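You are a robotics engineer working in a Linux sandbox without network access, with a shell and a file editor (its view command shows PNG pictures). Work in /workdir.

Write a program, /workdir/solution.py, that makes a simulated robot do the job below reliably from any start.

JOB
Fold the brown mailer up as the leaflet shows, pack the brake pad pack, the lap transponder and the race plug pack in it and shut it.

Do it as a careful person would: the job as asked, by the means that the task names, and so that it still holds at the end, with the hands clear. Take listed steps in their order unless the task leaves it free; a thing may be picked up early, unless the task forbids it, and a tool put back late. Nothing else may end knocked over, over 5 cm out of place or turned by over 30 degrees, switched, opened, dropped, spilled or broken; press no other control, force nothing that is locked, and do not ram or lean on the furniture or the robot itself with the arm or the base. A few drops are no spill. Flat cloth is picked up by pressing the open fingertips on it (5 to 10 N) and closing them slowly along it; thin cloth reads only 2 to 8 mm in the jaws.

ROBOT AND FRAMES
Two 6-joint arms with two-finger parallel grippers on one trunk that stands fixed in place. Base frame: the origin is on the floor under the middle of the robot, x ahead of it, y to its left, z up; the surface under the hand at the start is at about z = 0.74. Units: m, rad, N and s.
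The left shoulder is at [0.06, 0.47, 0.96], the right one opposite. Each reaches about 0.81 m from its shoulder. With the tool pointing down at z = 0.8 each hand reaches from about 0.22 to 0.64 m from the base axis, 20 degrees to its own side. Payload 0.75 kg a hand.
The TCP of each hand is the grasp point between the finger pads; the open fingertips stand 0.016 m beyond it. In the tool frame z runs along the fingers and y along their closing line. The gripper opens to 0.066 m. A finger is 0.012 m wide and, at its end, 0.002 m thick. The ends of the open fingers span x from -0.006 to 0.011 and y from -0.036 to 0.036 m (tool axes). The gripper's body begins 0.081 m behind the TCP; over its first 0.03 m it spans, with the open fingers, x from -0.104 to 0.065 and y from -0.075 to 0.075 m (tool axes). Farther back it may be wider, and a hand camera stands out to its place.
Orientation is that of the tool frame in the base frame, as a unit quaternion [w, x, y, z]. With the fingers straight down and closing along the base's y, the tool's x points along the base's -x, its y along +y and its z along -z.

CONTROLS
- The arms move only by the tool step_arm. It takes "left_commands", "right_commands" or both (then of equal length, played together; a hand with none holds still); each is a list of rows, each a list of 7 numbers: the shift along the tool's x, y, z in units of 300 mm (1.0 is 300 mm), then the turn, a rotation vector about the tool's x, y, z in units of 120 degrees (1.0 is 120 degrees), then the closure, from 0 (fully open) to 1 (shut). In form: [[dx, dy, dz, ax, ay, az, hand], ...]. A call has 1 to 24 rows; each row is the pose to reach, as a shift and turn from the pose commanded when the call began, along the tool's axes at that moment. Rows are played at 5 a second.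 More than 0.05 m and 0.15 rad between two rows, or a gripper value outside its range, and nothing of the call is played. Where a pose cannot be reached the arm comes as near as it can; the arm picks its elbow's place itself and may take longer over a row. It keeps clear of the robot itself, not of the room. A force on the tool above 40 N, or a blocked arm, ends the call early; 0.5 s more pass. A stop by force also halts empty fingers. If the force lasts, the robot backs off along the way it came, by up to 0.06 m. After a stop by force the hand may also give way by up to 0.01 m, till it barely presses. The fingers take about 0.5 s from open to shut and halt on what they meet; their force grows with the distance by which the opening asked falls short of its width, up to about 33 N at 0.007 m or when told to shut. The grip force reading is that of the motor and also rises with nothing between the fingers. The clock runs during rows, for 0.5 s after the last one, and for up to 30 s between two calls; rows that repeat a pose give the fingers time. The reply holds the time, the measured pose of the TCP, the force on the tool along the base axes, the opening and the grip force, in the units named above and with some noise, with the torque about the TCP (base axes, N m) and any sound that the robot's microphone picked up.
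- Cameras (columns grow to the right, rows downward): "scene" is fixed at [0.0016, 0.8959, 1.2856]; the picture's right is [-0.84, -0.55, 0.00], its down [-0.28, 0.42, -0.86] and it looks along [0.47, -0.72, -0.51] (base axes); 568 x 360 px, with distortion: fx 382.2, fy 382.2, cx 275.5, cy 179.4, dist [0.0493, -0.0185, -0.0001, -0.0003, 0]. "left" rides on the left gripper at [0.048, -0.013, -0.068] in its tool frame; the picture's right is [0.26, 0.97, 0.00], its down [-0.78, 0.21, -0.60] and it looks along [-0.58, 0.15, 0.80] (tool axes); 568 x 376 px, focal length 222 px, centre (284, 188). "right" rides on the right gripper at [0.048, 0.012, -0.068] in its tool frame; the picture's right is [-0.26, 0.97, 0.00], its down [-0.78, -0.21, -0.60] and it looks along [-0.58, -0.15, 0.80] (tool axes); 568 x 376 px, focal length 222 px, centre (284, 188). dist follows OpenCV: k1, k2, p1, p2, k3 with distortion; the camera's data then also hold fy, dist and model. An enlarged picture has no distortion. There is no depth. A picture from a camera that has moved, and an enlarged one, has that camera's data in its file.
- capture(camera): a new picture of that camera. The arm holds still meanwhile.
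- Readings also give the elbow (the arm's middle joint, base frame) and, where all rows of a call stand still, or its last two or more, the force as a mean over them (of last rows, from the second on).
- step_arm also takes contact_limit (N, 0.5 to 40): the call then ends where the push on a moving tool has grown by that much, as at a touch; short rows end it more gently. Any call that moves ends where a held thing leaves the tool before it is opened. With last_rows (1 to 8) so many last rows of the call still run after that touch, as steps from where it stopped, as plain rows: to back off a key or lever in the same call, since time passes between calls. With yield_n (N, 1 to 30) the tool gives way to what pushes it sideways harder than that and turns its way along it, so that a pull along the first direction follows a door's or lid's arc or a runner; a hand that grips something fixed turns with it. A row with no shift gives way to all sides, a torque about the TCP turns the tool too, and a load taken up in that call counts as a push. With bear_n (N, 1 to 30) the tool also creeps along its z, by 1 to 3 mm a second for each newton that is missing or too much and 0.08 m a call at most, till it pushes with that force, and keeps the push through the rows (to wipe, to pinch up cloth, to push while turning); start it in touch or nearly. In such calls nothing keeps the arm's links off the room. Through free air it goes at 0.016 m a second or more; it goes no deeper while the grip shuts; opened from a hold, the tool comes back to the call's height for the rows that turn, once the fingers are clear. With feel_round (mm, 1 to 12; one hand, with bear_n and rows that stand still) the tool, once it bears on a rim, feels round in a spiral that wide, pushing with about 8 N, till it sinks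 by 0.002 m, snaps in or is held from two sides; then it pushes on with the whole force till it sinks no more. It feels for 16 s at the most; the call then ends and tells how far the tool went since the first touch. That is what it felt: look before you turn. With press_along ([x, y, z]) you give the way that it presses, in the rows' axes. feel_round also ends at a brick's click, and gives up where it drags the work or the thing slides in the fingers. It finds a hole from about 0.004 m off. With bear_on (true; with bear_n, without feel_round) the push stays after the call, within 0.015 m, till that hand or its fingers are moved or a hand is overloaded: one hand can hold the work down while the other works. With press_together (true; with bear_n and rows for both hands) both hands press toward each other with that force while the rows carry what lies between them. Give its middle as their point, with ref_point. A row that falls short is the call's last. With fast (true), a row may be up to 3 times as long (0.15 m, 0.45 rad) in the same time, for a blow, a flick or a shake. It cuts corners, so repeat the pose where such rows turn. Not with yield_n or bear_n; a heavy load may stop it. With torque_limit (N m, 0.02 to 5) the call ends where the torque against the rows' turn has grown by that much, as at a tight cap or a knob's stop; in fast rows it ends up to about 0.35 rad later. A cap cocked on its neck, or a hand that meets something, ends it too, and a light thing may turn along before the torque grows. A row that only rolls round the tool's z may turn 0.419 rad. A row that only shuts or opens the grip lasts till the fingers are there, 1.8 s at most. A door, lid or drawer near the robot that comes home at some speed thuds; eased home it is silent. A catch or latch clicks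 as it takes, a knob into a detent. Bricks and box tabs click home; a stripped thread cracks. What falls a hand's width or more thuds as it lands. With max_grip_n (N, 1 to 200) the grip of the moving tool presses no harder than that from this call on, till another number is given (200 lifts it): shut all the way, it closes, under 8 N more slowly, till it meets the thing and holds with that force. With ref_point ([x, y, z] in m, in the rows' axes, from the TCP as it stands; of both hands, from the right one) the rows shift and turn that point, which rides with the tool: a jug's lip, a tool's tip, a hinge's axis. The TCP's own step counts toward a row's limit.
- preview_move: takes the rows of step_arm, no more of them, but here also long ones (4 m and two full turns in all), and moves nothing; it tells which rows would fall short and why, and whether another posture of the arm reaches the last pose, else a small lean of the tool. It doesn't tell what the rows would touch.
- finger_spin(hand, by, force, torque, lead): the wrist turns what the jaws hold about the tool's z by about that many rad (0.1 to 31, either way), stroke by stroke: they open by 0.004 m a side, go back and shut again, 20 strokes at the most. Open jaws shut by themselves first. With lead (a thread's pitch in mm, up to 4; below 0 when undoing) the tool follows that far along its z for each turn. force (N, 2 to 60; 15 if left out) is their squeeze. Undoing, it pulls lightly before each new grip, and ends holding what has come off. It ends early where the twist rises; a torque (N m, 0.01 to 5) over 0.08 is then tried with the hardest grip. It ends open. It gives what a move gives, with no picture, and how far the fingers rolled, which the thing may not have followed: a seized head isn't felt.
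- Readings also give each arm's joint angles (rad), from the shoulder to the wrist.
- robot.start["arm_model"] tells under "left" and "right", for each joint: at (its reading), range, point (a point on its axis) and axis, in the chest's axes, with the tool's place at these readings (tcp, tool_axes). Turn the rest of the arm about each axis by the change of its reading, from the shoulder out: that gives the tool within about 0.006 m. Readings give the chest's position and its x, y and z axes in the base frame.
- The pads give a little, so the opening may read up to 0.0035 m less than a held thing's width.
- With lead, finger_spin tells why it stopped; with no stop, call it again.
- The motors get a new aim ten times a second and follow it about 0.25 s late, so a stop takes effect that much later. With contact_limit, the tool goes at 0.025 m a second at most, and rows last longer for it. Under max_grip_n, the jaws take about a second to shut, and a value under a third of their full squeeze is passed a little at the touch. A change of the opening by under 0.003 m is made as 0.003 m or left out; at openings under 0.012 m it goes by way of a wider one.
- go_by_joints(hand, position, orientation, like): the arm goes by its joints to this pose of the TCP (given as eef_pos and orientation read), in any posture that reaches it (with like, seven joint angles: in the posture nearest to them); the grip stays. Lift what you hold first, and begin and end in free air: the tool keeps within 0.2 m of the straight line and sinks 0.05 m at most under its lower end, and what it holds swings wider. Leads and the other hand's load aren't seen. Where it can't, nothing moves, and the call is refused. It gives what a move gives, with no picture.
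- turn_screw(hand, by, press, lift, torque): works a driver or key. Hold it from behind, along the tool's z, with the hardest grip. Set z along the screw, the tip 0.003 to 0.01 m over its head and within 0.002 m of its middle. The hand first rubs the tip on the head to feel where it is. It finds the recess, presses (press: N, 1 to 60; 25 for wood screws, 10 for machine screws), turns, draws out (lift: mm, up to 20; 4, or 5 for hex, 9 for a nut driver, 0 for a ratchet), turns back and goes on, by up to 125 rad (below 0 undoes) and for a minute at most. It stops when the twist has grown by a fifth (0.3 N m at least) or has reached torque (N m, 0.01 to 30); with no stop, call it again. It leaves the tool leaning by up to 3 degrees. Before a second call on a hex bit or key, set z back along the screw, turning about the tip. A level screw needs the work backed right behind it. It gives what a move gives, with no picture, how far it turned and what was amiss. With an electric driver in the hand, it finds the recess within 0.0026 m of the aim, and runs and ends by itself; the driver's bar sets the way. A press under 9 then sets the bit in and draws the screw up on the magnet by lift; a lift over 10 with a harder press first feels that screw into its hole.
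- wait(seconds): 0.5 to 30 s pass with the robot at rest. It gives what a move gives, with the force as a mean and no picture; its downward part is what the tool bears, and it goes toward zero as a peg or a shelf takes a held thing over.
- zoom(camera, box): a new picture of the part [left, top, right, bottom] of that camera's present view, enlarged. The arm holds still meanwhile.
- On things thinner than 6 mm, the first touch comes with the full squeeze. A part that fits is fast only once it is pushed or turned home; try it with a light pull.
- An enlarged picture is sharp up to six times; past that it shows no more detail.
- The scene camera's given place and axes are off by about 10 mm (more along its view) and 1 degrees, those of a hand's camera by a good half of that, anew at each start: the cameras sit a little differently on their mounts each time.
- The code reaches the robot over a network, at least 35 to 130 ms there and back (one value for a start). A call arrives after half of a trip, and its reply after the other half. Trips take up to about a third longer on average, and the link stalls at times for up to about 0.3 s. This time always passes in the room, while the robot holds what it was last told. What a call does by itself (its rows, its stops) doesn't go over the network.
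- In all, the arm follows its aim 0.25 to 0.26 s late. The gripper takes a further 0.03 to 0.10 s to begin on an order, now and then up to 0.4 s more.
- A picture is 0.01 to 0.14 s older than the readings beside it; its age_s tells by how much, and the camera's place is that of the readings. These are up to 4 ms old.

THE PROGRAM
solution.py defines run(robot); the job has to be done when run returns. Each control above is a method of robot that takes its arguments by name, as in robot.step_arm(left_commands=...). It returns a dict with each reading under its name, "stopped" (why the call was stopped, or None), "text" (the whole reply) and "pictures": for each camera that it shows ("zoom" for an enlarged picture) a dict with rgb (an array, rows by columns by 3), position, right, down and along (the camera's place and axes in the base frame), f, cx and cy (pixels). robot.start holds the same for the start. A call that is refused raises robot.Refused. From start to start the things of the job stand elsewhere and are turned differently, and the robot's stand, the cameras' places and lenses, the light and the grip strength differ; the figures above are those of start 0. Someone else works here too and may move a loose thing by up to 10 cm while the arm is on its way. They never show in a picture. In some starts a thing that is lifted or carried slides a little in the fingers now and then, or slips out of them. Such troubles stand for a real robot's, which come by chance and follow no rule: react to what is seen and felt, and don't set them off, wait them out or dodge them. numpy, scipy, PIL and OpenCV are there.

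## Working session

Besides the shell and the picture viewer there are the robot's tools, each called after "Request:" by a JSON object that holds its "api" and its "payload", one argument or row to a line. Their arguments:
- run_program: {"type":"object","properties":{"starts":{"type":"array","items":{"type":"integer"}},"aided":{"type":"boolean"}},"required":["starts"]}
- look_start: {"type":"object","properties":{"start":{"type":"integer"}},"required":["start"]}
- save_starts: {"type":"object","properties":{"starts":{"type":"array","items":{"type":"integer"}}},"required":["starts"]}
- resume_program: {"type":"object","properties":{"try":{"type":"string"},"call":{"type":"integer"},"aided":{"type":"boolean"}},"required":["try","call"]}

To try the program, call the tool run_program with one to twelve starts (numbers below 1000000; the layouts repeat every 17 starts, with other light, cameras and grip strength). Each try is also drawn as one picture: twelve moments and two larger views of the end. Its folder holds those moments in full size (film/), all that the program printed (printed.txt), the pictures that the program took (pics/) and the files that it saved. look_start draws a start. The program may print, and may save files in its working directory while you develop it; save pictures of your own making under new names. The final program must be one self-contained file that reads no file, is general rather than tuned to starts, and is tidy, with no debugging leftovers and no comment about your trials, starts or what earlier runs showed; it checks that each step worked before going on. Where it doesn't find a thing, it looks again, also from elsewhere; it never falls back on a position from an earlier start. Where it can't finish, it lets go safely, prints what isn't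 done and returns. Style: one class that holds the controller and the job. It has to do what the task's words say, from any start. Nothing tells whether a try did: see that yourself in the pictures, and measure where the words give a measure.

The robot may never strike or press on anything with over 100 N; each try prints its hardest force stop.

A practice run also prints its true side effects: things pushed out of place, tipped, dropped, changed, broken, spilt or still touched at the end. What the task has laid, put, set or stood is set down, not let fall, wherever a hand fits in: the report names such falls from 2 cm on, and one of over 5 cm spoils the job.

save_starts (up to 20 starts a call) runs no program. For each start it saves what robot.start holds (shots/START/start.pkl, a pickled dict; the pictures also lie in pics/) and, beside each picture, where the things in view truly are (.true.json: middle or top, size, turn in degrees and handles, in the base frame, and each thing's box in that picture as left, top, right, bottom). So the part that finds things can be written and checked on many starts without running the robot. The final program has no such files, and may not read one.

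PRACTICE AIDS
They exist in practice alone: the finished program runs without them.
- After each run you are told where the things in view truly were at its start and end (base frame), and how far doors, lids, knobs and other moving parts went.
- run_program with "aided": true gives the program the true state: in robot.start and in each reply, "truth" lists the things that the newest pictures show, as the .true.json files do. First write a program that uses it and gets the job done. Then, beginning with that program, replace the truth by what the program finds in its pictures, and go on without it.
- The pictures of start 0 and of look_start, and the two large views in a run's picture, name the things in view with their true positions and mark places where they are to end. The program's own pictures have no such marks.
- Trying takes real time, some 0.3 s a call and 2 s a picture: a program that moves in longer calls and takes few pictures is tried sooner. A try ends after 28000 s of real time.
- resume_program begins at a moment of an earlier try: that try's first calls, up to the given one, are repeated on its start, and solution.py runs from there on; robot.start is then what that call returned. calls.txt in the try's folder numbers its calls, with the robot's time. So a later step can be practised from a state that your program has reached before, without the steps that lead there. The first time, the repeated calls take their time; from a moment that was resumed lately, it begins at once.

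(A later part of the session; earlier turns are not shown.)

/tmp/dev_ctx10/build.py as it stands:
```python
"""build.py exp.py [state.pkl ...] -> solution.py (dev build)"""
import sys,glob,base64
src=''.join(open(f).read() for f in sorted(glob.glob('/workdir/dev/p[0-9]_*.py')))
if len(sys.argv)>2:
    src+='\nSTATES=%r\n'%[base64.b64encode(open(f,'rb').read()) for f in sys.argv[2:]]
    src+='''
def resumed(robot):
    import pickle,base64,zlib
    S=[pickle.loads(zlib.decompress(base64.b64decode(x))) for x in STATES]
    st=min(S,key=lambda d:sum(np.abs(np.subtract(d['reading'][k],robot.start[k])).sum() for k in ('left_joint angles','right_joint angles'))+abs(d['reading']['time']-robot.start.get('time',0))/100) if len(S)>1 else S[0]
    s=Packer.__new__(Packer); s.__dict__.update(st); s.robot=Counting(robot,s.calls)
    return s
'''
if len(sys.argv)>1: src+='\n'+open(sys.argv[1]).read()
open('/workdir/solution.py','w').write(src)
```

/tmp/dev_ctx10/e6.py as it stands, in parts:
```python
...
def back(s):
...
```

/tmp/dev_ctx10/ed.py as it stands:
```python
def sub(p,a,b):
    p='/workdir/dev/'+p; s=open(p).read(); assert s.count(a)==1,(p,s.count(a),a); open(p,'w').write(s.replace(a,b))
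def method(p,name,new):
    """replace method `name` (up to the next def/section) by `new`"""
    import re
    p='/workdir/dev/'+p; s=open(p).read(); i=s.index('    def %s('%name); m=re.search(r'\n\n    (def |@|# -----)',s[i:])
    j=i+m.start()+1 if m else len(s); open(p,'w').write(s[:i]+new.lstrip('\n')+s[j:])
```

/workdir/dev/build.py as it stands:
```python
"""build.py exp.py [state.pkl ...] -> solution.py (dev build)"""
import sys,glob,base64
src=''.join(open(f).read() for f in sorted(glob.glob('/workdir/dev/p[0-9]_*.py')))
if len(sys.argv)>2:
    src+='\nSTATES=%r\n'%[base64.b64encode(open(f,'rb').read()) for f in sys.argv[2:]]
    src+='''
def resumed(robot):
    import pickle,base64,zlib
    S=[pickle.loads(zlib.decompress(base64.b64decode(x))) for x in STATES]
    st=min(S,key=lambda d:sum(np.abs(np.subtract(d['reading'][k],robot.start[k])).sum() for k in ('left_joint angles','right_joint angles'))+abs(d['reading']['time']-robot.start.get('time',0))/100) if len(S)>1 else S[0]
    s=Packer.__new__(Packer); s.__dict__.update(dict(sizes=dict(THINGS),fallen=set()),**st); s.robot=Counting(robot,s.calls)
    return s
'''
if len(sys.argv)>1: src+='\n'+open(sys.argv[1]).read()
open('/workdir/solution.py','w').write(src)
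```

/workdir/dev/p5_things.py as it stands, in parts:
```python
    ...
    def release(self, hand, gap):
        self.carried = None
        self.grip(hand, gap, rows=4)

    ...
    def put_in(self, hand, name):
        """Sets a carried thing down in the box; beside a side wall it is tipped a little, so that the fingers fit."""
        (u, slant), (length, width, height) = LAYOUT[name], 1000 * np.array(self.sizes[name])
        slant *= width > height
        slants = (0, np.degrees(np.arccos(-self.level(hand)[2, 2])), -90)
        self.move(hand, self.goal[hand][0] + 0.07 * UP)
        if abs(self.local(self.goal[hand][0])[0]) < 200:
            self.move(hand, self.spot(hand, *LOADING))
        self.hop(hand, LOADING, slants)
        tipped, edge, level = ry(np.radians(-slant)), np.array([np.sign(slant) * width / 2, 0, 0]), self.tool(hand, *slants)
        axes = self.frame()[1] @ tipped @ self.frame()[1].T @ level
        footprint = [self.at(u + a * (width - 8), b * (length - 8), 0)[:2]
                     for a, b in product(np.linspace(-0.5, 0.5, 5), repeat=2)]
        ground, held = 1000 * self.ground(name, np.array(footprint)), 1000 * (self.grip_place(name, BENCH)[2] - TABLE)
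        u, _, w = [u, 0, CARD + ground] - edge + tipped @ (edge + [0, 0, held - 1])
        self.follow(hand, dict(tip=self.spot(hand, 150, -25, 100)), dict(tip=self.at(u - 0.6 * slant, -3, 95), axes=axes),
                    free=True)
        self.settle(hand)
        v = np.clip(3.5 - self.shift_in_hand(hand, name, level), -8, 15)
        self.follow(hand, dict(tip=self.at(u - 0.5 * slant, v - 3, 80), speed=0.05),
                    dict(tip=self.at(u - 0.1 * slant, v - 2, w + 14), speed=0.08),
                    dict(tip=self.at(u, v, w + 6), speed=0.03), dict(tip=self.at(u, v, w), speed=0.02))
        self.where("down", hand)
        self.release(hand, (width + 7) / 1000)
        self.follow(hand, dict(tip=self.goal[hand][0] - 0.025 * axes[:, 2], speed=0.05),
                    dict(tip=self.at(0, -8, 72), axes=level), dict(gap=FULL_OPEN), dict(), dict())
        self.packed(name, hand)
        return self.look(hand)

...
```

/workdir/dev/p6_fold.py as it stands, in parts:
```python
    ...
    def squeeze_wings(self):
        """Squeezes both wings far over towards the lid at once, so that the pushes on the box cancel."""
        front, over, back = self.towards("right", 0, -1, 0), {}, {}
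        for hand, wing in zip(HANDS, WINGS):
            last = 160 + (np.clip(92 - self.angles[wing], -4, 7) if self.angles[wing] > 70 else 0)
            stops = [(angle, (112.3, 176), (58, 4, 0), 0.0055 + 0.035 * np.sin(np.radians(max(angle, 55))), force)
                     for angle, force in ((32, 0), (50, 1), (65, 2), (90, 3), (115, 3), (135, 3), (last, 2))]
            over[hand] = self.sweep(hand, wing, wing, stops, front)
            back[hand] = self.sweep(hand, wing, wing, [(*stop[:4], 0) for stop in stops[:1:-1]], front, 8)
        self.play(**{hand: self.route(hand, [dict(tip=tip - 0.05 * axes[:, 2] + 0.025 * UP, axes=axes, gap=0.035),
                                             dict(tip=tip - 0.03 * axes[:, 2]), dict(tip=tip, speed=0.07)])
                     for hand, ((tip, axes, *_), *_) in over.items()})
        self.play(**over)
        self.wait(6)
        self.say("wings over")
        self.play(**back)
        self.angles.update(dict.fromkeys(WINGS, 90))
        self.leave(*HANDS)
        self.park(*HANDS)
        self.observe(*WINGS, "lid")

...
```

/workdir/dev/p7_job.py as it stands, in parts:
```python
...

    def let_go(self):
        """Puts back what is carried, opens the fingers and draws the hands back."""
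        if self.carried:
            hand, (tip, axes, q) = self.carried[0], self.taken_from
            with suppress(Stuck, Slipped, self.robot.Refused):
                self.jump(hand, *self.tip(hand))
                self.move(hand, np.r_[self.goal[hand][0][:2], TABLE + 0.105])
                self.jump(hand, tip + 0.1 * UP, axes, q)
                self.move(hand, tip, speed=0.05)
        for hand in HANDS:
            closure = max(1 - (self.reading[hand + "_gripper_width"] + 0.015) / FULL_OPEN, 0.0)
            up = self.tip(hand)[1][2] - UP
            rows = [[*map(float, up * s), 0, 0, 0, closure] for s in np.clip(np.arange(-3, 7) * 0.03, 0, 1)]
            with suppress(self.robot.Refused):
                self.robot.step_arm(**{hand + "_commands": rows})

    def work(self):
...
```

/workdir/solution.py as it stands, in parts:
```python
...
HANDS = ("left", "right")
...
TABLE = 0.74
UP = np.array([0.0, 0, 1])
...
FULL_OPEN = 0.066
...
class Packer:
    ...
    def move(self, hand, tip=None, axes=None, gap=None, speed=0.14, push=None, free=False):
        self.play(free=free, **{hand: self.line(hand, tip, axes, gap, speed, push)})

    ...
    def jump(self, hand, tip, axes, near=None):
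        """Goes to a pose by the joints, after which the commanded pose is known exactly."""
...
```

View /workdir/runs/068_start110/film/11_1080s.png

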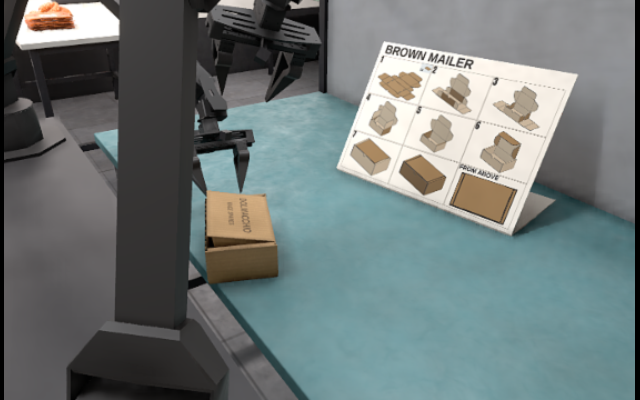

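```bash
cd /workdir && cp -r dev /tmp/dev_ctx11 && cat > /tmp/e.py <<'E'
exec(open('/workdir/dev/ed.py').read())
method('p7_job.py','let_go','''    def let_go(self):
        """Eases each arm, puts back what it carries, opens its fingers and draws it back."""
        for hand in HANDS:
            with suppress(Stuck, Slipped, self.robot.Refused):
                self.jump(hand, *self.tip(hand))
                if self.carried and self.carried[0] == hand:
                    tip, axes, q = self.taken_from
                    self.move(hand, np.r_[self.goal[hand][0][:2], TABLE + 0.105])
                    self.jump(hand, tip + 0.1 * UP, axes, q)
                    self.move(hand, tip, speed=0.05)
            closure = max(1 - (self.reading[hand + "_gripper_width"] + 0.015) / FULL_OPEN, 0.0)
            away = self.tip(hand)[1][2] - UP
            rows = [[*map(float, away * s), 0, 0, 0, closure] for s in np.clip(np.arange(-3, 7) * 0.03, 0, 1)]
            with suppress(self.robot.Refused):
                self.robot.step_arm(**{hand + "_commands": rows})
''')
sub('p5_things.py','self.release(hand, (width + 7) / 1000)','self.release(hand, (width + (7 if slant else 4.5)) / 1000)')
sub('p6_fold.py','np.clip(92 - self.angles[wing], -4, 7)','np.clip(90 - self.angles[wing], -6, 7)')
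E
cat dev/ed.py; python3 /tmp/e.py && python3 dev/build.py dev/f3.py && python3 -c "import ast;ast.parse(open('solution.py').read())" && sed -n '/def let_go/,/def work/p' dev/p7_job.py
```

```text
def sub(p,a,b):
    p='/workdir/dev/'+p; s=open(p).read(); assert s.count(a)==1,(p,s.count(a),a); open(p,'w').write(s.replace(a,b))
def method(p,name,new):
    """replace method `name` (up to the next def/section) by `new`"""
    import re
    p='/workdir/dev/'+p; s=open(p).read(); i=s.index('    def %s('%name); m=re.search(r'\n\n    (def |@|# -----)',s[i:])
    j=i+m.start()+1 if m else len(s); open(p,'w').write(s[:i]+new.lstrip('\n')+s[j:])
    def let_go(self):
        """Eases each arm, puts back what it carries, opens its fingers and draws it back."""
        for hand in HANDS:
            with suppress(Stuck, Slipped, self.robot.Refused):
                self.jump(hand, *self.tip(hand))
                if self.carried and self.carried[0] == hand:
                    tip, axes, q = self.taken_from
                    self.move(hand, np.r_[self.goal[hand][0][:2], TABLE + 0.105])
                    self.jump(hand, tip + 0.1 * UP, axes, q)
                    self.move(hand, tip, speed=0.05)
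            closure = max(1 - (self.reading[hand + "_gripper_width"] + 0.015) / FULL_OPEN, 0.0)
            away = self.tip(hand)[1][2] - UP
            rows = [[*map(float, away * s), 0, 0, 0, closure] for s in np.clip(np.arange(-3, 7) * 0.03, 0, 1)]
            with suppress(self.robot.Refused):
                self.robot.step_arm(**{hand + "_commands": rows})

    def work(self):
```

Request:
{"api": "run_program", "payload": {
  "starts": [204,205,206,207,208,209,210,211,212],
  "aided": true
}}

```text
start 204: the program ran to its end; ended at 964 s after 538 calls; force stops 0; side effects: none; picture: runs/069_start204/film.png
truly, at the start (base frame, m): brown mailer middle [0.483, 0.195, 0.741], turned 33.0 degrees; brake pad pack middle [0.308, 0.513, 0.748], turned 66.0 degrees; brown mailer inside top [0.481, 0.198, 0.743], turned 33.0 degrees; lap transponder middle [0.477, -0.118, 0.749], turned -170.0 degrees; race plug pack middle [0.519, -0.264, 0.751], turned 111.0 degrees; brown mailer lid middle [0.393, 0.334, 0.741], turned to -0.0 degrees (shut 90.0, open 0.0); brown mailer tuck flap middle [0.351, 0.4, 0.741], turned to -0.0 degrees (shut 90.0, open 0.0); brown mailer right lid wing middle [0.476, 0.388, 0.741], turned to 0.0 degrees (shut 90.0, open 0.0); brown mailer left front ear middle [0.436, 0.067, 0.741], turned to -0.0 degrees (shut 90.0, open 0.0); brown mailer left inner wall middle [0.329, 0.096, 0.741], turned to 0.0 degrees (shut 90.0, open 0.0); brown mailer back wall middle [0.438, 0.265, 0.741], turned to -0.0 degrees (shut 90.0, open 0.0); brown mailer left lid wing middle [0.31, 0.281, 0.741], turned to 0.0 degrees (shut 90.0, open 0.0); brown mailer left wall top middle [0.356, 0.113, 0.741], turned to 0.0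 degrees (shut 90.0, open 0.0); brown mailer right back ear middle [0.53, 0.323, 0.741], turned to 0.0 degrees (shut 90.0, open 0.0); brown mailer left outer wall middle [0.384, 0.131, 0.741], turned to -0.0 degrees (shut 90.0, open 0.0); brown mailer left back ear middle [0.347, 0.205, 0.741], turned to 0.0 degrees (shut 90.0, open 0.0)
truly, at the end (base frame, m): brown mailer middle [0.377, -0.008, 0.741], turned -87.0 degrees; brown mailer left wall top middle [0.372, 0.077, 0.801], turned to 81.3 degrees (shut 90.0, open 0.0); brown mailer right wall top middle [0.381, -0.093, 0.801], turned to 81.5 degrees (shut 90.0, open 0.0); brown mailer left outer wall middle [0.372, 0.081, 0.771], turned to 89.6 degrees (shut 90.0, open 0.0); brown mailer left lid wing middle [0.373, 0.07, 0.777], turned to 89.0 degrees (shut 90.0, open 0.0); brown mailer left inner wall middle [0.372, 0.074, 0.773], turned to 97.9 degrees (shut 90.0, open 0.0); brown mailer right outer wall middle [0.382, -0.096, 0.771], turned to 89.6 degrees (shut 90.0, open 0.0); brown mailer right inner wall middle [0.381, -0.089, 0.773], turned to 97.8 degrees (shut 90.0, open 0.0); brown mailer right lid wing middle [0.381, -0.083, 0.777], turned to 93.9 degrees (shut 90.0, open 0.0); brown mailer lid middle [0.377, -0.008, 0.799], turned to 90.9 degrees (shut 90.0, open 0.0); brown mailer tuck flap middle [0.325, -0.01, 0.771], turned to 88.7 degrees (shut 90.0, open 0.0); brown mailer front wall middle [0.322, -0.011, 0.771], turned to 89.2 degrees (shut 90.0, open 0.0); brown mailer back wall middle [0.43, -0.005, 0.771], turned to 91.2 degrees (shut 90.0, open 0.0)
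truly, parts that move: brown mailer lid turns from 90 (shut) to 0 (open) degrees: -0 at the start, -8.1 to 90.9 on the way, 90.9 at the end; brown mailer tuck flap turns from 90 (shut) to 0 (open) degrees: -0 at the start, -1.7 to 110.9 on the way, 88.7 at the end; brown mailer right lid wing turns from 90 (shut) to 0 (open) degrees: 0 at the start, 0 to 158.8 on the way, 93.9 at the end; brown mailer left front ear turns from 90 (shut) to 0 (open) degrees: -0 at the start, -33.5 to 160.2 on the way, 89.5 at the end; brown mailer left inner wall turns from 90 (shut) to 0 (open) degrees: 0 at the start, -0.1 to 101.8 on the way, 97.9 at the end; brown mailer back wall turns from 90 (shut) to 0 (open) degrees: -0 at the start, -0 to 148.4 on the way, 91.2 at the end; brown mailer left lid wing turns from 90 (shut) to 0 (open) degrees: 0 at the start, -1.3 to 149.6 on the way, 89 at the end; brown mailer left wall top turns from 90 (shut) to 0 (open) degrees: 0 at the start, -0.4 to 98.7 on the way, 81.3 at the end
TROUBLE #417 time: 744.6 | stopped in row 3 (right hand): the held thing left the tool; the commanded pose is now the measured one
SLIPPED lap transponder 417 [315.  53. 100.]
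The mailer is folded, packed and shut.

start 205: the program ran to its end; ended at 907 s after 480 calls; force stops 0; side effects: none; picture: runs/069_start205/film.png
truly, at the start (base frame, m): brown mailer middle [0.445, -0.124, 0.741], turned -134.0 degrees; brake pad pack middle [0.475, 0.143, 0.748], turned 172.0 degrees; brown mailer inside top [0.448, -0.127, 0.743], turned -134.0 degrees; lap transponder middle [0.487, -0.464, 0.749], turned -38.0 degrees; race plug pack middle [0.364, -0.411, 0.751], turned 45.0 degrees; brown mailer front wall middle [0.384, -0.067, 0.741], turned to 0.0 degrees (shut 90.0, open 0.0); brown mailer right front ear middle [0.31, -0.146, 0.741], turned to -0.0 degrees (shut 90.0, open 0.0); brown mailer right back ear middle [0.429, -0.26, 0.741], turned to 0.0 degrees (shut 90.0, open 0.0); brown mailer left front ear middle [0.46, 0.011, 0.741], turned to -0.0 degrees (shut 90.0, open 0.0); brown mailer right inner wall middle [0.318, -0.257, 0.741], turned to 0.0 degrees (shut 90.0, open 0.0); brown mailer right wall top middle [0.341, -0.234, 0.741], turned to 0.0 degrees (shut 90.0, open 0.0); brown mailer right lid wing middle [0.497, -0.31, 0.741], turned to 0.0 degrees (shut 90.0, open 0.0); brown mailer right outer wall middle [0.363, -0.21, 0.741], turned to -0.0 degrees (shut 90.0, open 0.0); brown mailer left outer wall middle [0.526, -0.039, 0.741], turned to -0.0 degrees (shut 90.0, open 0.0); brown mailer back wall middle [0.505, -0.182, 0.741], turned to -0.0 degrees (shut 90.0, open 0.0); brown mailer lid middle [0.564, -0.239, 0.741], turned to -0.0 degrees (shut 90.0, open 0.0)
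truly, at the end (base frame, m): brown mailer middle [0.38, 0.0, 0.741], turned -87.0 degrees; brown mailer left wall top middle [0.376, 0.086, 0.801], turned to 80.7 degrees (shut 90.0, open 0.0); brown mailer right wall top middle [0.384, -0.085, 0.801], turned to 80.8 degrees (shut 90.0, open 0.0); brown mailer left outer wall middle [0.376, 0.089, 0.771], turned to 89.6 degrees (shut 90.0, open 0.0); brown mailer left inner wall middle [0.376, 0.082, 0.773], turned to 98.5 degrees (shut 90.0, open 0.0); brown mailer right outer wall middle [0.384, -0.088, 0.771], turned to 89.6 degrees (shut 90.0, open 0.0); brown mailer right lid wing middle [0.385, -0.075, 0.777], turned to 92.3 degrees (shut 90.0, open 0.0); brown mailer right inner wall middle [0.384, -0.081, 0.773], turned to 98.5 degrees (shut 90.0, open 0.0); brown mailer lid middle [0.38, 0.001, 0.799], turned to 91.0 degrees (shut 90.0, open 0.0); brown mailer tuck flap middle [0.329, -0.002, 0.771], turned to 88.6 degrees (shut 90.0, open 0.0); brown mailer front wall middle [0.326, -0.002, 0.771], turned to 89.3 degrees (shut 90.0, open 0.0); brown mailer back wall middle [0.433, 0.003, 0.771], turned to 91.1 degrees (shut 90.0, open 0.0)
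truly, parts that move: brown mailer front wall turns from 90 (shut) to 0 (open) degrees: 0 at the start, 0 to 148.1 on the way, 89.3 at the end; brown mailer right front ear turns from 90 (shut) to 0 (open) degrees: -0 at the start, -33.1 to 160.3 on the way, 89.5 at the end; brown mailer right back ear turns from 90 (shut) to 0 (open) degrees: 0 at the start, -27.8 to 160.2 on the way, 89.5 at the end; brown mailer left front ear turns from 90 (shut) to 0 (open) degrees: -0 at the start, -33.1 to 158.7 on the way, 89.9 at the end; brown mailer right inner wall turns from 90 (shut) to 0 (open) degrees: 0 at the start, 0 to 110.5 on the way, 98.5 at the end; brown mailer right wall top turns from 90 (shut) to 0 (open) degrees: 0 at the start, -0.4 to 98 on the way, 80.8 at the end; brown mailer right lid wing turns from 90 (shut) to 0 (open) degrees: 0 at the start, 0 to 156.2 on the way, 92.3 at the end; brown mailer right outer wall turns from 90 (shut) to 0 (open) degrees: -0 at the start, -0 to 90.4 on the way, 89.6 at the end
The mailer is folded, packed and shut.

start 206: the program ran to its end; ended at 918 s after 502 calls; force stops 0; side effects: none; picture: runs/069_start206/film.png
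truly, at the start (base frame, m): brown mailer middle [0.293, -0.065, 0.741], turned -105.0 degrees; brake pad pack middle [0.364, 0.303, 0.748], turned 111.0 degrees; brown mailer inside top [0.297, -0.066, 0.743], turned -105.0 degrees; lap transponder middle [0.271, -0.397, 0.749], turned -169.0 degrees; race plug pack middle [0.394, -0.286, 0.751], turned 20.0 degrees; brown mailer left outer wall middle [0.324, 0.049, 0.741], turned to -0.0 degrees (shut 90.0, open 0.0); brown mailer left front ear middle [0.242, 0.061, 0.741], turned to -0.0 degrees (shut 90.0, open 0.0); brown mailer left wall top middle [0.333, 0.08, 0.741], turned to 0.0 degrees (shut 90.0, open 0.0); brown mailer left inner wall middle [0.341, 0.111, 0.741], turned to 0.0 degrees (shut 90.0, open 0.0); brown mailer front wall middle [0.213, -0.043, 0.741], turned to 0.0 degrees (shut 90.0, open 0.0); brown mailer left back ear middle [0.401, 0.018, 0.741], turned to 0.0 degrees (shut 90.0, open 0.0); brown mailer right lid wing middle [0.427, -0.204, 0.741], turned to 0.0 degrees (shut 90.0, open 0.0); brown mailer right back ear middle [0.343, -0.192, 0.741], turned to 0.0 degrees (shut 90.0, open 0.0); brown mailer back wall middle [0.373, -0.087, 0.741], turned to -0.0 degrees (shut 90.0, open 0.0); brown mailer right inner wall middle [0.244, -0.242, 0.741], turned to 0.0 degrees (shut 90.0, open 0.0); brown mailer right wall top middle [0.253, -0.211, 0.741], turned to 0.0 degrees (shut 90.0, open 0.0)
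truly, at the end (base frame, m): brown mailer middle [0.383, -0.001, 0.741], turned -88.0 degrees; brown mailer left wall top middle [0.38, 0.084, 0.801], turned to 80.9 degrees (shut 90.0, open 0.0); brown mailer right wall top middle [0.387, -0.087, 0.801], turned to 80.4 degrees (shut 90.0, open 0.0); brown mailer left outer wall middle [0.379, 0.087, 0.771], turned to 89.6 degrees (shut 90.0, open 0.0); brown mailer left inner wall middle [0.38, 0.08, 0.773], turned to 98.3 degrees (shut 90.0, open 0.0); brown mailer right outer wall middle [0.387, -0.09, 0.771], turned to 89.6 degrees (shut 90.0, open 0.0); brown mailer right inner wall middle [0.387, -0.083, 0.773], turned to 98.8 degrees (shut 90.0, open 0.0); brown mailer right lid wing middle [0.387, -0.078, 0.777], turned to 92.2 degrees (shut 90.0, open 0.0); brown mailer lid middle [0.384, -0.001, 0.798], turned to 91.3 degrees (shut 90.0, open 0.0); brown mailer front wall middle [0.329, -0.004, 0.771], turned to 89.2 degrees (shut 90.0, open 0.0); brown mailer tuck flap middle [0.332, -0.004, 0.77], turned to 88.3 degrees (shut 90.0, open 0.0); brown mailer back wall middle [0.437, 0.001, 0.771], turned to 91.2 degrees (shut 90.0, open 0.0); mailer leaflet middle [0.661, -0.216, 0.873], turned -101.0 degrees
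truly, parts that move: brown mailer left outer wall turns from 90 (shut) to 0 (open) degrees: -0 at the start, -0 to 90.4 on the way, 89.6 at the end; brown mailer left front ear turns from 90 (shut) to 0 (open) degrees: -0 at the start, -38.5 to 159.4 on the way, 89.5 at the end; brown mailer left wall top turns from 90 (shut) to 0 (open) degrees: 0 at the start, -0.4 to 98.6 on the way, 80.9 at the end; brown mailer left inner wall turns from 90 (shut) to 0 (open) degrees: 0 at the start, 0 to 105 on the way, 98.3 at the end; brown mailer front wall turns from 90 (shut) to 0 (open) degrees: 0 at the start, 0 to 149.4 on the way, 89.2 at the end; brown mailer left back ear turns from 90 (shut) to 0 (open) degrees: 0 at the start, -27.8 to 159.6 on the way, 89.5 at the end; brown mailer right lid wing turns from 90 (shut) to 0 (open) degrees: 0 at the start, -0.3 to 156.2 on the way, 92.2 at the end; brown mailer right back ear turns from 90 (shut) to 0 (open) degrees: 0 at the start, -27.8 to 159.9 on the way, 89.5 at the end
The mailer is folded, packed and shut.

start 207: the program ran to its end; ended at 858 s after 468 calls; force stops 0; side effects: none; picture: runs/069_start207/film.png
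truly, at the start (base frame, m): brown mailer middle [0.341, -0.123, 0.741], turned -81.0 degrees; brake pad pack middle [0.424, 0.207, 0.748], turned -102.0 degrees; brown mailer inside top [0.345, -0.122, 0.743], turned -81.0 degrees; lap transponder middle [0.396, -0.424, 0.749], turned -158.0 degrees; race plug pack middle [0.521, -0.366, 0.751], turned 149.0 degrees; brown mailer left outer wall middle [0.323, -0.006, 0.741], turned to -0.0 degrees (shut 90.0, open 0.0); brown mailer left wall top middle [0.318, 0.026, 0.741], turned to 0.0 degrees (shut 90.0, open 0.0); brown mailer left front ear middle [0.243, -0.028, 0.741], turned to -0.0 degrees (shut 90.0, open 0.0); brown mailer left inner wall middle [0.313, 0.058, 0.741], turned to 0.0 degrees (shut 90.0, open 0.0); brown mailer left back ear middle [0.405, -0.003, 0.741], turned to 0.0 degrees (shut 90.0, open 0.0); brown mailer front wall middle [0.259, -0.135, 0.741], turned to 0.0 degrees (shut 90.0, open 0.0); brown mailer back wall middle [0.423, -0.11, 0.741], turned to -0.0 degrees (shut 90.0, open 0.0); brown mailer left lid wing middle [0.49, 0.0, 0.741], turned to 0.0 degrees (shut 90.0, open 0.0); brown mailer lid middle [0.504, -0.098, 0.741], turned to -0.0 degrees (shut 90.0, open 0.0); brown mailer right inner wall middle [0.368, -0.304, 0.741], turned to 0.0 degrees (shut 90.0, open 0.0); brown mailer right front ear middle [0.276, -0.243, 0.741], turned to -0.0 degrees (shut 90.0, open 0.0)
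truly, at the end (base frame, m): brown mailer middle [0.385, -0.001, 0.741], turned -87.0 degrees; brown mailer left wall top middle [0.381, 0.084, 0.801], turned to 80.5 degrees (shut 90.0, open 0.0); brown mailer right wall top middle [0.389, -0.087, 0.801], turned to 80.8 degrees (shut 90.0, open 0.0); brown mailer left outer wall middle [0.381, 0.087, 0.771], turned to 89.6 degrees (shut 90.0, open 0.0); brown mailer left inner wall middle [0.381, 0.08, 0.773], turned to 98.7 degrees (shut 90.0, open 0.0); brown mailer left lid wing middle [0.382, 0.074, 0.777], turned to 93.3 degrees (shut 90.0, open 0.0); brown mailer right outer wall middle [0.389, -0.09, 0.771], turned to 89.6 degrees (shut 90.0, open 0.0); brown mailer right lid wing middle [0.389, -0.079, 0.777], turned to 89.6 degrees (shut 90.0, open 0.0); brown mailer right inner wall middle [0.388, -0.083, 0.773], turned to 98.4 degrees (shut 90.0, open 0.0); brown mailer lid middle [0.385, -0.001, 0.799], turned to 90.6 degrees (shut 90.0, open 0.0); brown mailer tuck flap middle [0.333, -0.004, 0.771], turned to 89.0 degrees (shut 90.0, open 0.0); brown mailer front wall middle [0.33, -0.004, 0.771], turned to 89.2 degrees (shut 90.0, open 0.0); brown mailer back wall middle [0.438, 0.001, 0.771], turned to 91.2 degrees (shut 90.0, open 0.0)
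truly, parts that move: brown mailer left outer wall turns from 90 (shut) to 0 (open) degrees: -0 at the start, -0 to 90.4 on the way, 89.6 at the end; brown mailer left wall top turns from 90 (shut) to 0 (open) degrees: 0 at the start, -0.4 to 97.4 on the way, 80.5 at the end; brown mailer left front ear turns from 90 (shut) to 0 (open) degrees: -0 at the start, -30.8 to 158.5 on the way, 89.5 at the end; brown mailer left inner wall turns from 90 (shut) to 0 (open) degrees: 0 at the start, 0 to 105.7 on the way, 98.7 at the end; brown mailer left back ear turns from 90 (shut) to 0 (open) degrees: 0 at the start, -29.1 to 158.9 on the way, 89.5 at the end; brown mailer front wall turns from 90 (shut) to 0 (open) degrees: 0 at the start, 0 to 147.7 on the way, 89.2 at the end; brown mailer back wall turns from 90 (shut) to 0 (open) degrees: -0 at the start, -0 to 148.7 on the way, 91.2 at the end; brown mailer left lid wing turns from 90 (shut) to 0 (open) degrees: 0 at the start, -0.3 to 158.2 on the way, 93.3 at the end
The mailer is folded, packed and shut.

start 208: the program ran to its end; ended at 922 s after 498 calls; force stops 0; side effects: none; picture: runs/069_start208/film.png
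truly, at the start (base frame, m): brown mailer middle [0.316, 0.035, 0.741], turned -87.0 degrees; brake pad pack middle [0.317, 0.391, 0.748], turned -108.0 degrees; brown mailer inside top [0.32, 0.035, 0.743], turned -87.0 degrees; lap transponder middle [0.344, -0.243, 0.749], turned 98.0 degrees; race plug pack middle [0.48, -0.172, 0.751], turned 52.0 degrees; brown mailer left outer wall middle [0.311, 0.152, 0.741], turned to -0.0 degrees (shut 90.0, open 0.0); brown mailer left wall top middle [0.309, 0.185, 0.741], turned to 0.0 degrees (shut 90.0, open 0.0); brown mailer left back ear middle [0.393, 0.147, 0.741], turned to 0.0 degrees (shut 90.0, open 0.0); brown mailer left inner wall middle [0.308, 0.217, 0.741], turned to 0.0 degrees (shut 90.0, open 0.0); brown mailer left front ear middle [0.229, 0.139, 0.741], turned to -0.0 degrees (shut 90.0, open 0.0); brown mailer back wall middle [0.4, 0.038, 0.741], turned to -0.0 degrees (shut 90.0, open 0.0); brown mailer front wall middle [0.233, 0.031, 0.741], turned to 0.0 degrees (shut 90.0, open 0.0); brown mailer left lid wing middle [0.477, 0.141, 0.741], turned to 0.0 degrees (shut 90.0, open 0.0); brown mailer lid middle [0.481, 0.042, 0.741], turned to -0.0 degrees (shut 90.0, open 0.0); brown mailer right outer wall middle [0.322, -0.083, 0.741], turned to -0.0 degrees (shut 90.0, open 0.0); brown mailer right back ear middle [0.403, -0.07, 0.741], turned to 0.0 degrees (shut 90.0, open 0.0)
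truly, at the end (base frame, m): brown mailer middle [0.375, 0.001, 0.741], turned -89.0 degrees; brown mailer left wall top middle [0.373, 0.086, 0.801], turned to 80.5 degrees (shut 90.0, open 0.0); brown mailer right wall top middle [0.376, -0.084, 0.801], turned to 80.5 degrees (shut 90.0, open 0.0); brown mailer left outer wall middle [0.373, 0.09, 0.771], turned to 89.6 degrees (shut 90.0, open 0.0); brown mailer right outer wall middle [0.376, -0.087, 0.771], turned to 89.6 degrees (shut 90.0, open 0.0); brown mailer left inner wall middle [0.373, 0.082, 0.773], turned to 98.7 degrees (shut 90.0, open 0.0); brown mailer right inner wall middle [0.376, -0.08, 0.773], turned to 98.7 degrees (shut 90.0, open 0.0); brown mailer lid middle [0.375, 0.001, 0.798], turned to 91.3 degrees (shut 90.0, open 0.0); brown mailer front wall middle [0.32, 0.0, 0.771], turned to 89.3 degrees (shut 90.0, open 0.0); brown mailer back wall middle [0.428, 0.002, 0.771], turned to 91.1 degrees (shut 90.0, open 0.0); mailer leaflet middle [0.725, -0.112, 0.873], turned -103.0 degrees
truly, parts that move: brown mailer left outer wall turns from 90 (shut) to 0 (open) degrees: -0 at the start, -0 to 90.4 on the way, 89.6 at the end; brown mailer left wall top turns from 90 (shut) to 0 (open) degrees: 0 at the start, -0.5 to 98.7 on the way, 80.5 at the end; brown mailer left back ear turns from 90 (shut) to 0 (open) degrees: 0 at the start, -30.5 to 161.1 on the way, 90 at the end; brown mailer left inner wall turns from 90 (shut) to 0 (open) degrees: 0 at the start, 0 to 100.1 on the way, 98.7 at the end; brown mailer left front ear turns from 90 (shut) to 0 (open) degrees: -0 at the start, -28.1 to 158.9 on the way, 89.9 at the end; brown mailer back wall turns from 90 (shut) to 0 (open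) degrees: -0 at the start, -0 to 149 on the way, 91.1 at the end; brown mailer front wall turns from 90 (shut) to 0 (open) degrees: 0 at the start, 0 to 147.1 on the way, 89.3 at the end; brown mailer left lid wing turns from 90 (shut) to 0 (open) degrees: 0 at the start, -0.9 to 156 on the way, 92 at the end
The mailer is folded, packed and shut.

start 209: the program ran to its end; ended at 828 s after 447 calls; force stops 0; side effects: none; picture: runs/069_start209/film.png
truly, at the start (base frame, m): brown mailer middle [0.361, 0.004, 0.741], turned -90.0 degrees; brake pad pack middle [0.497, 0.306, 0.748], turned 74.0 degrees; brown mailer inside top [0.365, 0.004, 0.743], turned -90.0 degrees; lap transponder middle [0.56, -0.348, 0.749], turned 84.0 degrees; race plug pack middle [0.412, -0.36, 0.751], turned 53.0 degrees; brown mailer left front ear middle [0.28, 0.113, 0.741], turned to -0.0 degrees (shut 90.0, open 0.0); brown mailer right inner wall middle [0.36, -0.179, 0.741], turned to 0.0 degrees (shut 90.0, open 0.0); brown mailer right wall top middle [0.36, -0.147, 0.741], turned to 0.0 degrees (shut 90.0, open 0.0); brown mailer right front ear middle [0.279, -0.104, 0.741], turned to -0.0 degrees (shut 90.0, open 0.0); brown mailer right outer wall middle [0.361, -0.114, 0.741], turned to -0.0 degrees (shut 90.0, open 0.0); brown mailer left outer wall middle [0.362, 0.122, 0.741], turned to -0.0 degrees (shut 90.0, open 0.0); brown mailer front wall middle [0.278, 0.005, 0.741], turned to 0.0 degrees (shut 90.0, open 0.0); brown mailer left wall top middle [0.363, 0.155, 0.741], turned to 0.0 degrees (shut 90.0, open 0.0); brown mailer left inner wall middle [0.363, 0.187, 0.741], turned to 0.0 degrees (shut 90.0, open 0.0); brown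 mailer right back ear middle [0.443, -0.105, 0.741], turned to 0.0 degrees (shut 90.0, open 0.0); brown mailer left back ear middle [0.444, 0.112, 0.741], turned to 0.0 degrees (shut 90.0, open 0.0)
truly, at the end (base frame, m): brown mailer middle [0.383, 0.001, 0.741], turned -88.0 degrees; brown mailer left wall top middle [0.38, 0.087, 0.801], turned to 81.0 degrees (shut 90.0, open 0.0); brown mailer right wall top middle [0.386, -0.084, 0.801], turned to 81.0 degrees (shut 90.0, open 0.0); brown mailer left front ear middle [0.349, 0.086, 0.77], turned to 89.5 degrees (shut 90.0, open 0.0); brown mailer left outer wall middle [0.38, 0.09, 0.771], turned to 89.6 degrees (shut 90.0, open 0.0); brown mailer left lid wing middle [0.381, 0.078, 0.777], turned to 90.7 degrees (shut 90.0, open 0.0); brown mailer left inner wall middle [0.38, 0.083, 0.773], turned to 98.2 degrees (shut 90.0, open 0.0); brown mailer right outer wall middle [0.386, -0.087, 0.771], turned to 89.6 degrees (shut 90.0, open 0.0); brown mailer right lid wing middle [0.386, -0.074, 0.777], turned to 92.6 degrees (shut 90.0, open 0.0); brown mailer right inner wall middle [0.386, -0.08, 0.773], turned to 98.2 degrees (shut 90.0, open 0.0); brown mailer lid middle [0.383, 0.002, 0.799], turned to 90.7 degrees (shut 90.0, open 0.0); brown mailer tuck flap middle [0.331, 0.0, 0.771], turned to 88.9 degrees (shut 90.0, open 0.0); brown mailer front wall middle [0.328, 0.0, 0.771], turned to 89.2 degrees (shut 90.0, open 0.0); brown mailer back wall middle [0.436, 0.003, 0.771], turned to 91.2 degrees (shut 90.0, open 0.0)
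truly, parts that move: brown mailer left front ear turns from 90 (shut) to 0 (open) degrees: -0 at the start, -39.9 to 160.2 on the way, 89.5 at the end; brown mailer right inner wall turns from 90 (shut) to 0 (open) degrees: 0 at the start, 0 to 100.3 on the way, 98.2 at the end; brown mailer right wall top turns from 90 (shut) to 0 (open) degrees: 0 at the start, -0.5 to 98.2 on the way, 81 at the end; brown mailer right front ear turns from 90 (shut) to 0 (open) degrees: -0 at the start, -39.9 to 160.4 on the way, 89.5 at the end; brown mailer right outer wall turns from 90 (shut) to 0 (open) degrees: -0 at the start, -0 to 90.4 on the way, 89.6 at the end; brown mailer left outer wall turns from 90 (shut) to 0 (open) degrees: -0 at the start, -0 to 90.4 on the way, 89.6 at the end; brown mailer front wall turns from 90 (shut) to 0 (open) degrees: 0 at the start, 0 to 149.8 on the way, 89.2 at the end; brown mailer left wall top turns from 90 (shut) to 0 (open) degrees: 0 at the start, -0.4 to 98.9 on the way, 81 at the end
The mailer is folded, packed and shut.

start 210: the program ran to its end; ended at 893 s after 496 calls; force stops 0; side effects: none; picture: runs/069_start210/film.png
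truly, at the start (base frame, m): brown mailer middle [0.357, -0.155, 0.741], turned -86.0 degrees; brake pad pack middle [0.359, 0.323, 0.748], turned 158.0 degrees; brown mailer inside top [0.361, -0.155, 0.743], turned -86.0 degrees; lap transponder middle [0.557, -0.371, 0.749], turned 133.0 degrees; race plug pack middle [0.671, -0.309, 0.751], turned 116.0 degrees; brown mailer right outer wall middle [0.364, -0.273, 0.741], turned to -0.0 degrees (shut 90.0, open 0.0); brown mailer right wall top middle [0.366, -0.306, 0.741], turned to 0.0 degrees (shut 90.0, open 0.0); brown mailer right back ear middle [0.446, -0.259, 0.741], turned to 0.0 degrees (shut 90.0, open 0.0); brown mailer right inner wall middle [0.368, -0.338, 0.741], turned to 0.0 degrees (shut 90.0, open 0.0); brown mailer right front ear middle [0.282, -0.269, 0.741], turned to -0.0 degrees (shut 90.0, open 0.0); brown mailer left inner wall middle [0.345, 0.027, 0.741], turned to 0.0 degrees (shut 90.0, open 0.0); brown mailer back wall middle [0.44, -0.15, 0.741], turned to -0.0 degrees (shut 90.0, open 0.0); brown mailer left wall top middle [0.347, -0.005, 0.741], turned to 0.0 degrees (shut 90.0, open 0.0); brown mailer left front ear middle [0.268, -0.052, 0.741], turned to -0.0 degrees (shut 90.0, open 0.0); brown mailer right lid wing middle [0.529, -0.243, 0.741], turned to 0.0 degrees (shut 90.0, open 0.0); brown mailer left outer wall middle [0.349, -0.038, 0.741], turned to -0.0 degrees (shut 90.0, open 0.0)
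truly, at the end (base frame, m): brown mailer middle [0.377, 0.0, 0.741], turned -88.0 degrees; brown mailer left wall top middle [0.375, 0.085, 0.801], turned to 81.2 degrees (shut 90.0, open 0.0); brown mailer right wall top middle [0.379, -0.085, 0.801], turned to 80.7 degrees (shut 90.0, open 0.0); brown mailer left outer wall middle [0.374, 0.089, 0.771], turned to 89.6 degrees (shut 90.0, open 0.0); brown mailer left lid wing middle [0.375, 0.076, 0.778], turned to 92.4 degrees (shut 90.0, open 0.0); brown mailer left inner wall middle [0.375, 0.082, 0.773], turned to 98.1 degrees (shut 90.0, open 0.0); brown mailer right outer wall middle [0.379, -0.088, 0.771], turned to 89.6 degrees (shut 90.0, open 0.0); brown mailer right lid wing middle [0.379, -0.076, 0.778], turned to 92.0 degrees (shut 90.0, open 0.0); brown mailer right inner wall middle [0.379, -0.081, 0.773], turned to 98.5 degrees (shut 90.0, open 0.0); brown mailer lid middle [0.377, 0.0, 0.8], turned to 89.8 degrees (shut 90.0, open 0.0); brown mailer tuck flap middle [0.325, -0.001, 0.773], turned to 89.8 degrees (shut 90.0, open 0.0); brown mailer front wall middle [0.322, -0.001, 0.771], turned to 89.2 degrees (shut 90.0, open 0.0); brown mailer back wall middle [0.43, 0.002, 0.771], turned to 91.2 degrees (shut 90.0, open 0.0)
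truly, parts that move: brown mailer right outer wall turns from 90 (shut) to 0 (open) degrees: -0 at the start, -0.2 to 90.4 on the way, 89.6 at the end; brown mailer right wall top turns from 90 (shut) to 0 (open) degrees: 0 at the start, -0.4 to 97.7 on the way, 80.7 at the end; brown mailer right back ear turns from 90 (shut) to 0 (open) degrees: 0 at the start, -29.1 to 161.6 on the way, 89.5 at the end; brown mailer right inner wall turns from 90 (shut) to 0 (open) degrees: 0 at the start, 0 to 101.6 on the way, 98.5 at the end; brown mailer right front ear turns from 90 (shut) to 0 (open) degrees: -0 at the start, -27.9 to 159.6 on the way, 89.5 at the end; brown mailer left inner wall turns from 90 (shut) to 0 (open) degrees: 0 at the start, 0 to 100 on the way, 98.1 at the end; brown mailer back wall turns from 90 (shut) to 0 (open) degrees: -0 at the start, -0 to 148.6 on the way, 91.2 at the end; brown mailer left wall top turns from 90 (shut) to 0 (open) degrees: 0 at the start, -0.4 to 98.3 on the way, 81.2 at the end
The mailer is folded, packed and shut.

start 211: the program ran to its end; ended at 917 s after 497 calls; force stops 0; side effects: none; picture: runs/069_start211/film.png
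truly, at the start (base frame, m): brown mailer middle [0.307, -0.162, 0.741], turned -102.0 degrees; brake pad pack middle [0.426, 0.186, 0.748], turned -173.0 degrees; brown mailer inside top [0.311, -0.163, 0.743], turned -102.0 degrees; lap transponder middle [0.445, -0.453, 0.749], turned 169.0 degrees; race plug pack middle [0.231, -0.442, 0.751], turned 79.0 degrees; brown mailer left front ear middle [0.249, -0.039, 0.741], turned to -0.0 degrees (shut 90.0, open 0.0); brown mailer left outer wall middle [0.331, -0.047, 0.741], turned to -0.0 degrees (shut 90.0, open 0.0); brown mailer left wall top middle [0.338, -0.014, 0.741], turned to 0.0 degrees (shut 90.0, open 0.0); brown mailer left inner wall middle [0.344, 0.017, 0.741], turned to 0.0 degrees (shut 90.0, open 0.0); brown mailer front wall middle [0.225, -0.145, 0.741], turned to -0.0 degrees (shut 90.0, open 0.0); brown mailer left back ear middle [0.409, -0.073, 0.741], turned to 0.0 degrees (shut 90.0, open 0.0); brown mailer back wall middle [0.389, -0.179, 0.741], turned to -0.0 degrees (shut 90.0, open 0.0); brown mailer left lid wing middle [0.489, -0.1, 0.741], turned to 0.0 degrees (shut 90.0, open 0.0); brown mailer right outer wall middle [0.283, -0.278, 0.741], turned to -0.0 degrees (shut 90.0, open 0.0); brown mailer lid middle [0.469, -0.196, 0.741], turned to -0.0 degrees (shut 90.0, open 0.0); brown mailer right back ear middle [0.365, -0.285, 0.741], turned to 0.0 degrees (shut 90.0, open 0.0)
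truly, at the end (base frame, m): brown mailer middle [0.386, -0.008, 0.741], turned -85.0 degrees; brown mailer left wall top middle [0.379, 0.077, 0.801], turned to 80.3 degrees (shut 90.0, open 0.0); brown mailer right wall top middle [0.393, -0.093, 0.801], turned to 80.2 degrees (shut 90.0, open 0.0); brown mailer left outer wall middle [0.379, 0.08, 0.771], turned to 89.6 degrees (shut 90.0, open 0.0); brown mailer left lid wing middle [0.38, 0.069, 0.777], turned to 89.7 degrees (shut 90.0, open 0.0); brown mailer left inner wall middle [0.379, 0.073, 0.773], turned to 98.9 degrees (shut 90.0, open 0.0); brown mailer right outer wall middle [0.393, -0.096, 0.771], turned to 89.6 degrees (shut 90.0, open 0.0); brown mailer right lid wing middle [0.392, -0.084, 0.777], turned to 92.6 degrees (shut 90.0, open 0.0); brown mailer right inner wall middle [0.392, -0.089, 0.773], turned to 99.0 degrees (shut 90.0, open 0.0); brown mailer lid middle [0.386, -0.008, 0.799], turned to 90.7 degrees (shut 90.0, open 0.0); brown mailer tuck flap middle [0.335, -0.012, 0.771], turned to 88.9 degrees (shut 90.0, open 0.0); brown mailer front wall middle [0.332, -0.013, 0.771], turned to 89.3 degrees (shut 90.0, open 0.0); brown mailer back wall middle [0.439, -0.004, 0.771], turned to 91.1 degrees (shut 90.0, open 0.0); mailer leaflet middle [0.752, -0.23, 0.873], turned -92.0 degrees
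truly, parts that move: brown mailer left front ear turns from 90 (shut) to 0 (open) degrees: -0 at the start, -34.8 to 158.9 on the way, 89.5 at the end; brown mailer left outer wall turns from 90 (shut) to 0 (open) degrees: -0 at the start, -0 to 90.4 on the way, 89.6 at the end; brown mailer left wall top turns from 90 (shut) to 0 (open) degrees: 0 at the start, -0.4 to 98.7 on the way, 80.3 at the end; brown mailer left inner wall turns from 90 (shut) to 0 (open) degrees: 0 at the start, 0 to 100.3 on the way, 98.9 at the end; brown mailer front wall turns from 90 (shut) to 0 (open) degrees: -0 at the start, -0 to 148.5 on the way, 89.3 at the end; brown mailer left back ear turns from 90 (shut) to 0 (open) degrees: 0 at the start, -28.4 to 158.3 on the way, 89.5 at the end; brown mailer back wall turns from 90 (shut) to 0 (open) degrees: -0 at the start, -0 to 148.5 on the way, 91.1 at the end; brown mailer left lid wing turns from 90 (shut) to 0 (open) degrees: 0 at the start, -1.4 to 151.8 on the way, 89.7 at the end
TROUBLE #400 time: 725.7 | stopped in row 3 (right hand): the held thing left the tool; the commanded pose is now the measured one
SLIPPED race plug pack 400 [ 436. -145.  103.]
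The mailer is folded, packed and shut.

start 212: the program ran to its end; ended at 866 s after 470 calls; force stops 0; side effects: none; picture: runs/069_start212/film.png
truly, at the start (base frame, m): brown mailer middle [0.371, -0.079, 0.741], turned -109.0 degrees; brake pad pack middle [0.504, 0.258, 0.748], turned -168.0 degrees; brown mailer inside top [0.374, -0.08, 0.743], turned -109.0 degrees; lap transponder middle [0.604, -0.308, 0.749], turned -151.0 degrees; race plug pack middle [0.42, -0.351, 0.751], turned 123.0 degrees; brown mailer left front ear middle [0.329, 0.051, 0.741], turned to -0.0 degrees (shut 90.0, open 0.0); brown mailer left outer wall middle [0.409, 0.033, 0.741], turned to -0.0 degrees (shut 90.0, open 0.0); brown mailer left wall top middle [0.42, 0.064, 0.741], turned to 0.0 degrees (shut 90.0, open 0.0); brown mailer left inner wall middle [0.431, 0.094, 0.741], turned to 0.0 degrees (shut 90.0, open 0.0); brown mailer front wall middle [0.292, -0.051, 0.741], turned to 0.0 degrees (shut 90.0, open 0.0); brown mailer left back ear middle [0.484, -0.003, 0.741], turned to 0.0 degrees (shut 90.0, open 0.0); brown mailer back wall middle [0.45, -0.106, 0.741], turned to -0.0 degrees (shut 90.0, open 0.0); brown mailer right inner wall middle [0.31, -0.252, 0.741], turned to 0.0 degrees (shut 90.0, open 0.0); brown mailer right back ear middle [0.412, -0.208, 0.741], turned to 0.0 degrees (shut 90.0, open 0.0); brown mailer right wall top middle [0.321, -0.221, 0.741], turned to 0.0 degrees (shut 90.0, open 0.0); brown mailer right front ear middle [0.257, -0.154, 0.741], turned to -0.0 degrees (shut 90.0, open 0.0)
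truly, at the end (base frame, m): brown mailer middle [0.38, -0.009, 0.741], turned -90.0 degrees; brown mailer left wall top middle [0.38, 0.076, 0.801], turned to 80.3 degrees (shut 90.0, open 0.0); brown mailer right wall top middle [0.38, -0.094, 0.801], turned to 81.0 degrees (shut 90.0, open 0.0); brown mailer left front ear middle [0.35, 0.076, 0.77], turned to 89.8 degrees (shut 90.0, open 0.0); brown mailer left outer wall middle [0.38, 0.08, 0.771], turned to 89.6 degrees (shut 90.0, open 0.0); brown mailer left inner wall middle [0.38, 0.073, 0.773], turned to 98.9 degrees (shut 90.0, open 0.0); brown mailer left lid wing middle [0.381, 0.067, 0.777], turned to 93.4 degrees (shut 90.0, open 0.0); brown mailer right outer wall middle [0.38, -0.097, 0.771], turned to 89.6 degrees (shut 90.0, open 0.0); brown mailer right inner wall middle [0.38, -0.09, 0.773], turned to 98.2 degrees (shut 90.0, open 0.0); brown mailer lid middle [0.381, -0.009, 0.798], turned to 91.3 degrees (shut 90.0, open 0.0); brown mailer front wall middle [0.326, -0.009, 0.771], turned to 89.2 degrees (shut 90.0, open 0.0); brown mailer tuck flap middle [0.329, -0.009, 0.77], turned to 88.3 degrees (shut 90.0, open 0.0); brown mailer back wall middle [0.434, -0.009, 0.771], turned to 91.2 degrees (shut 90.0, open 0.0)
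truly, parts that move: brown mailer left front ear turns from 90 (shut) to 0 (open) degrees: -0 at the start, -30.3 to 158.6 on the way, 89.8 at the end; brown mailer left outer wall turns from 90 (shut) to 0 (open) degrees: -0 at the start, -0 to 90.4 on the way, 89.6 at the end; brown mailer left wall top turns from 90 (shut) to 0 (open) degrees: 0 at the start, -0.5 to 98.5 on the way, 80.3 at the end; brown mailer left inner wall turns from 90 (shut) to 0 (open) degrees: 0 at the start, 0 to 105.5 on the way, 98.9 at the end; brown mailer front wall turns from 90 (shut) to 0 (open) degrees: 0 at the start, 0 to 147.6 on the way, 89.2 at the end; brown mailer left back ear turns from 90 (shut) to 0 (open) degrees: 0 at the start, -26.5 to 159.4 on the way, 89.9 at the end; brown mailer back wall turns from 90 (shut) to 0 (open) degrees: -0 at the start, -0 to 147.5 on the way, 91.2 at the end; brown mailer right inner wall turns from 90 (shut) to 0 (open) degrees: 0 at the start, 0 to 102.2 on the way, 98.2 at the end
The mailer is folded, packed and shut.
```

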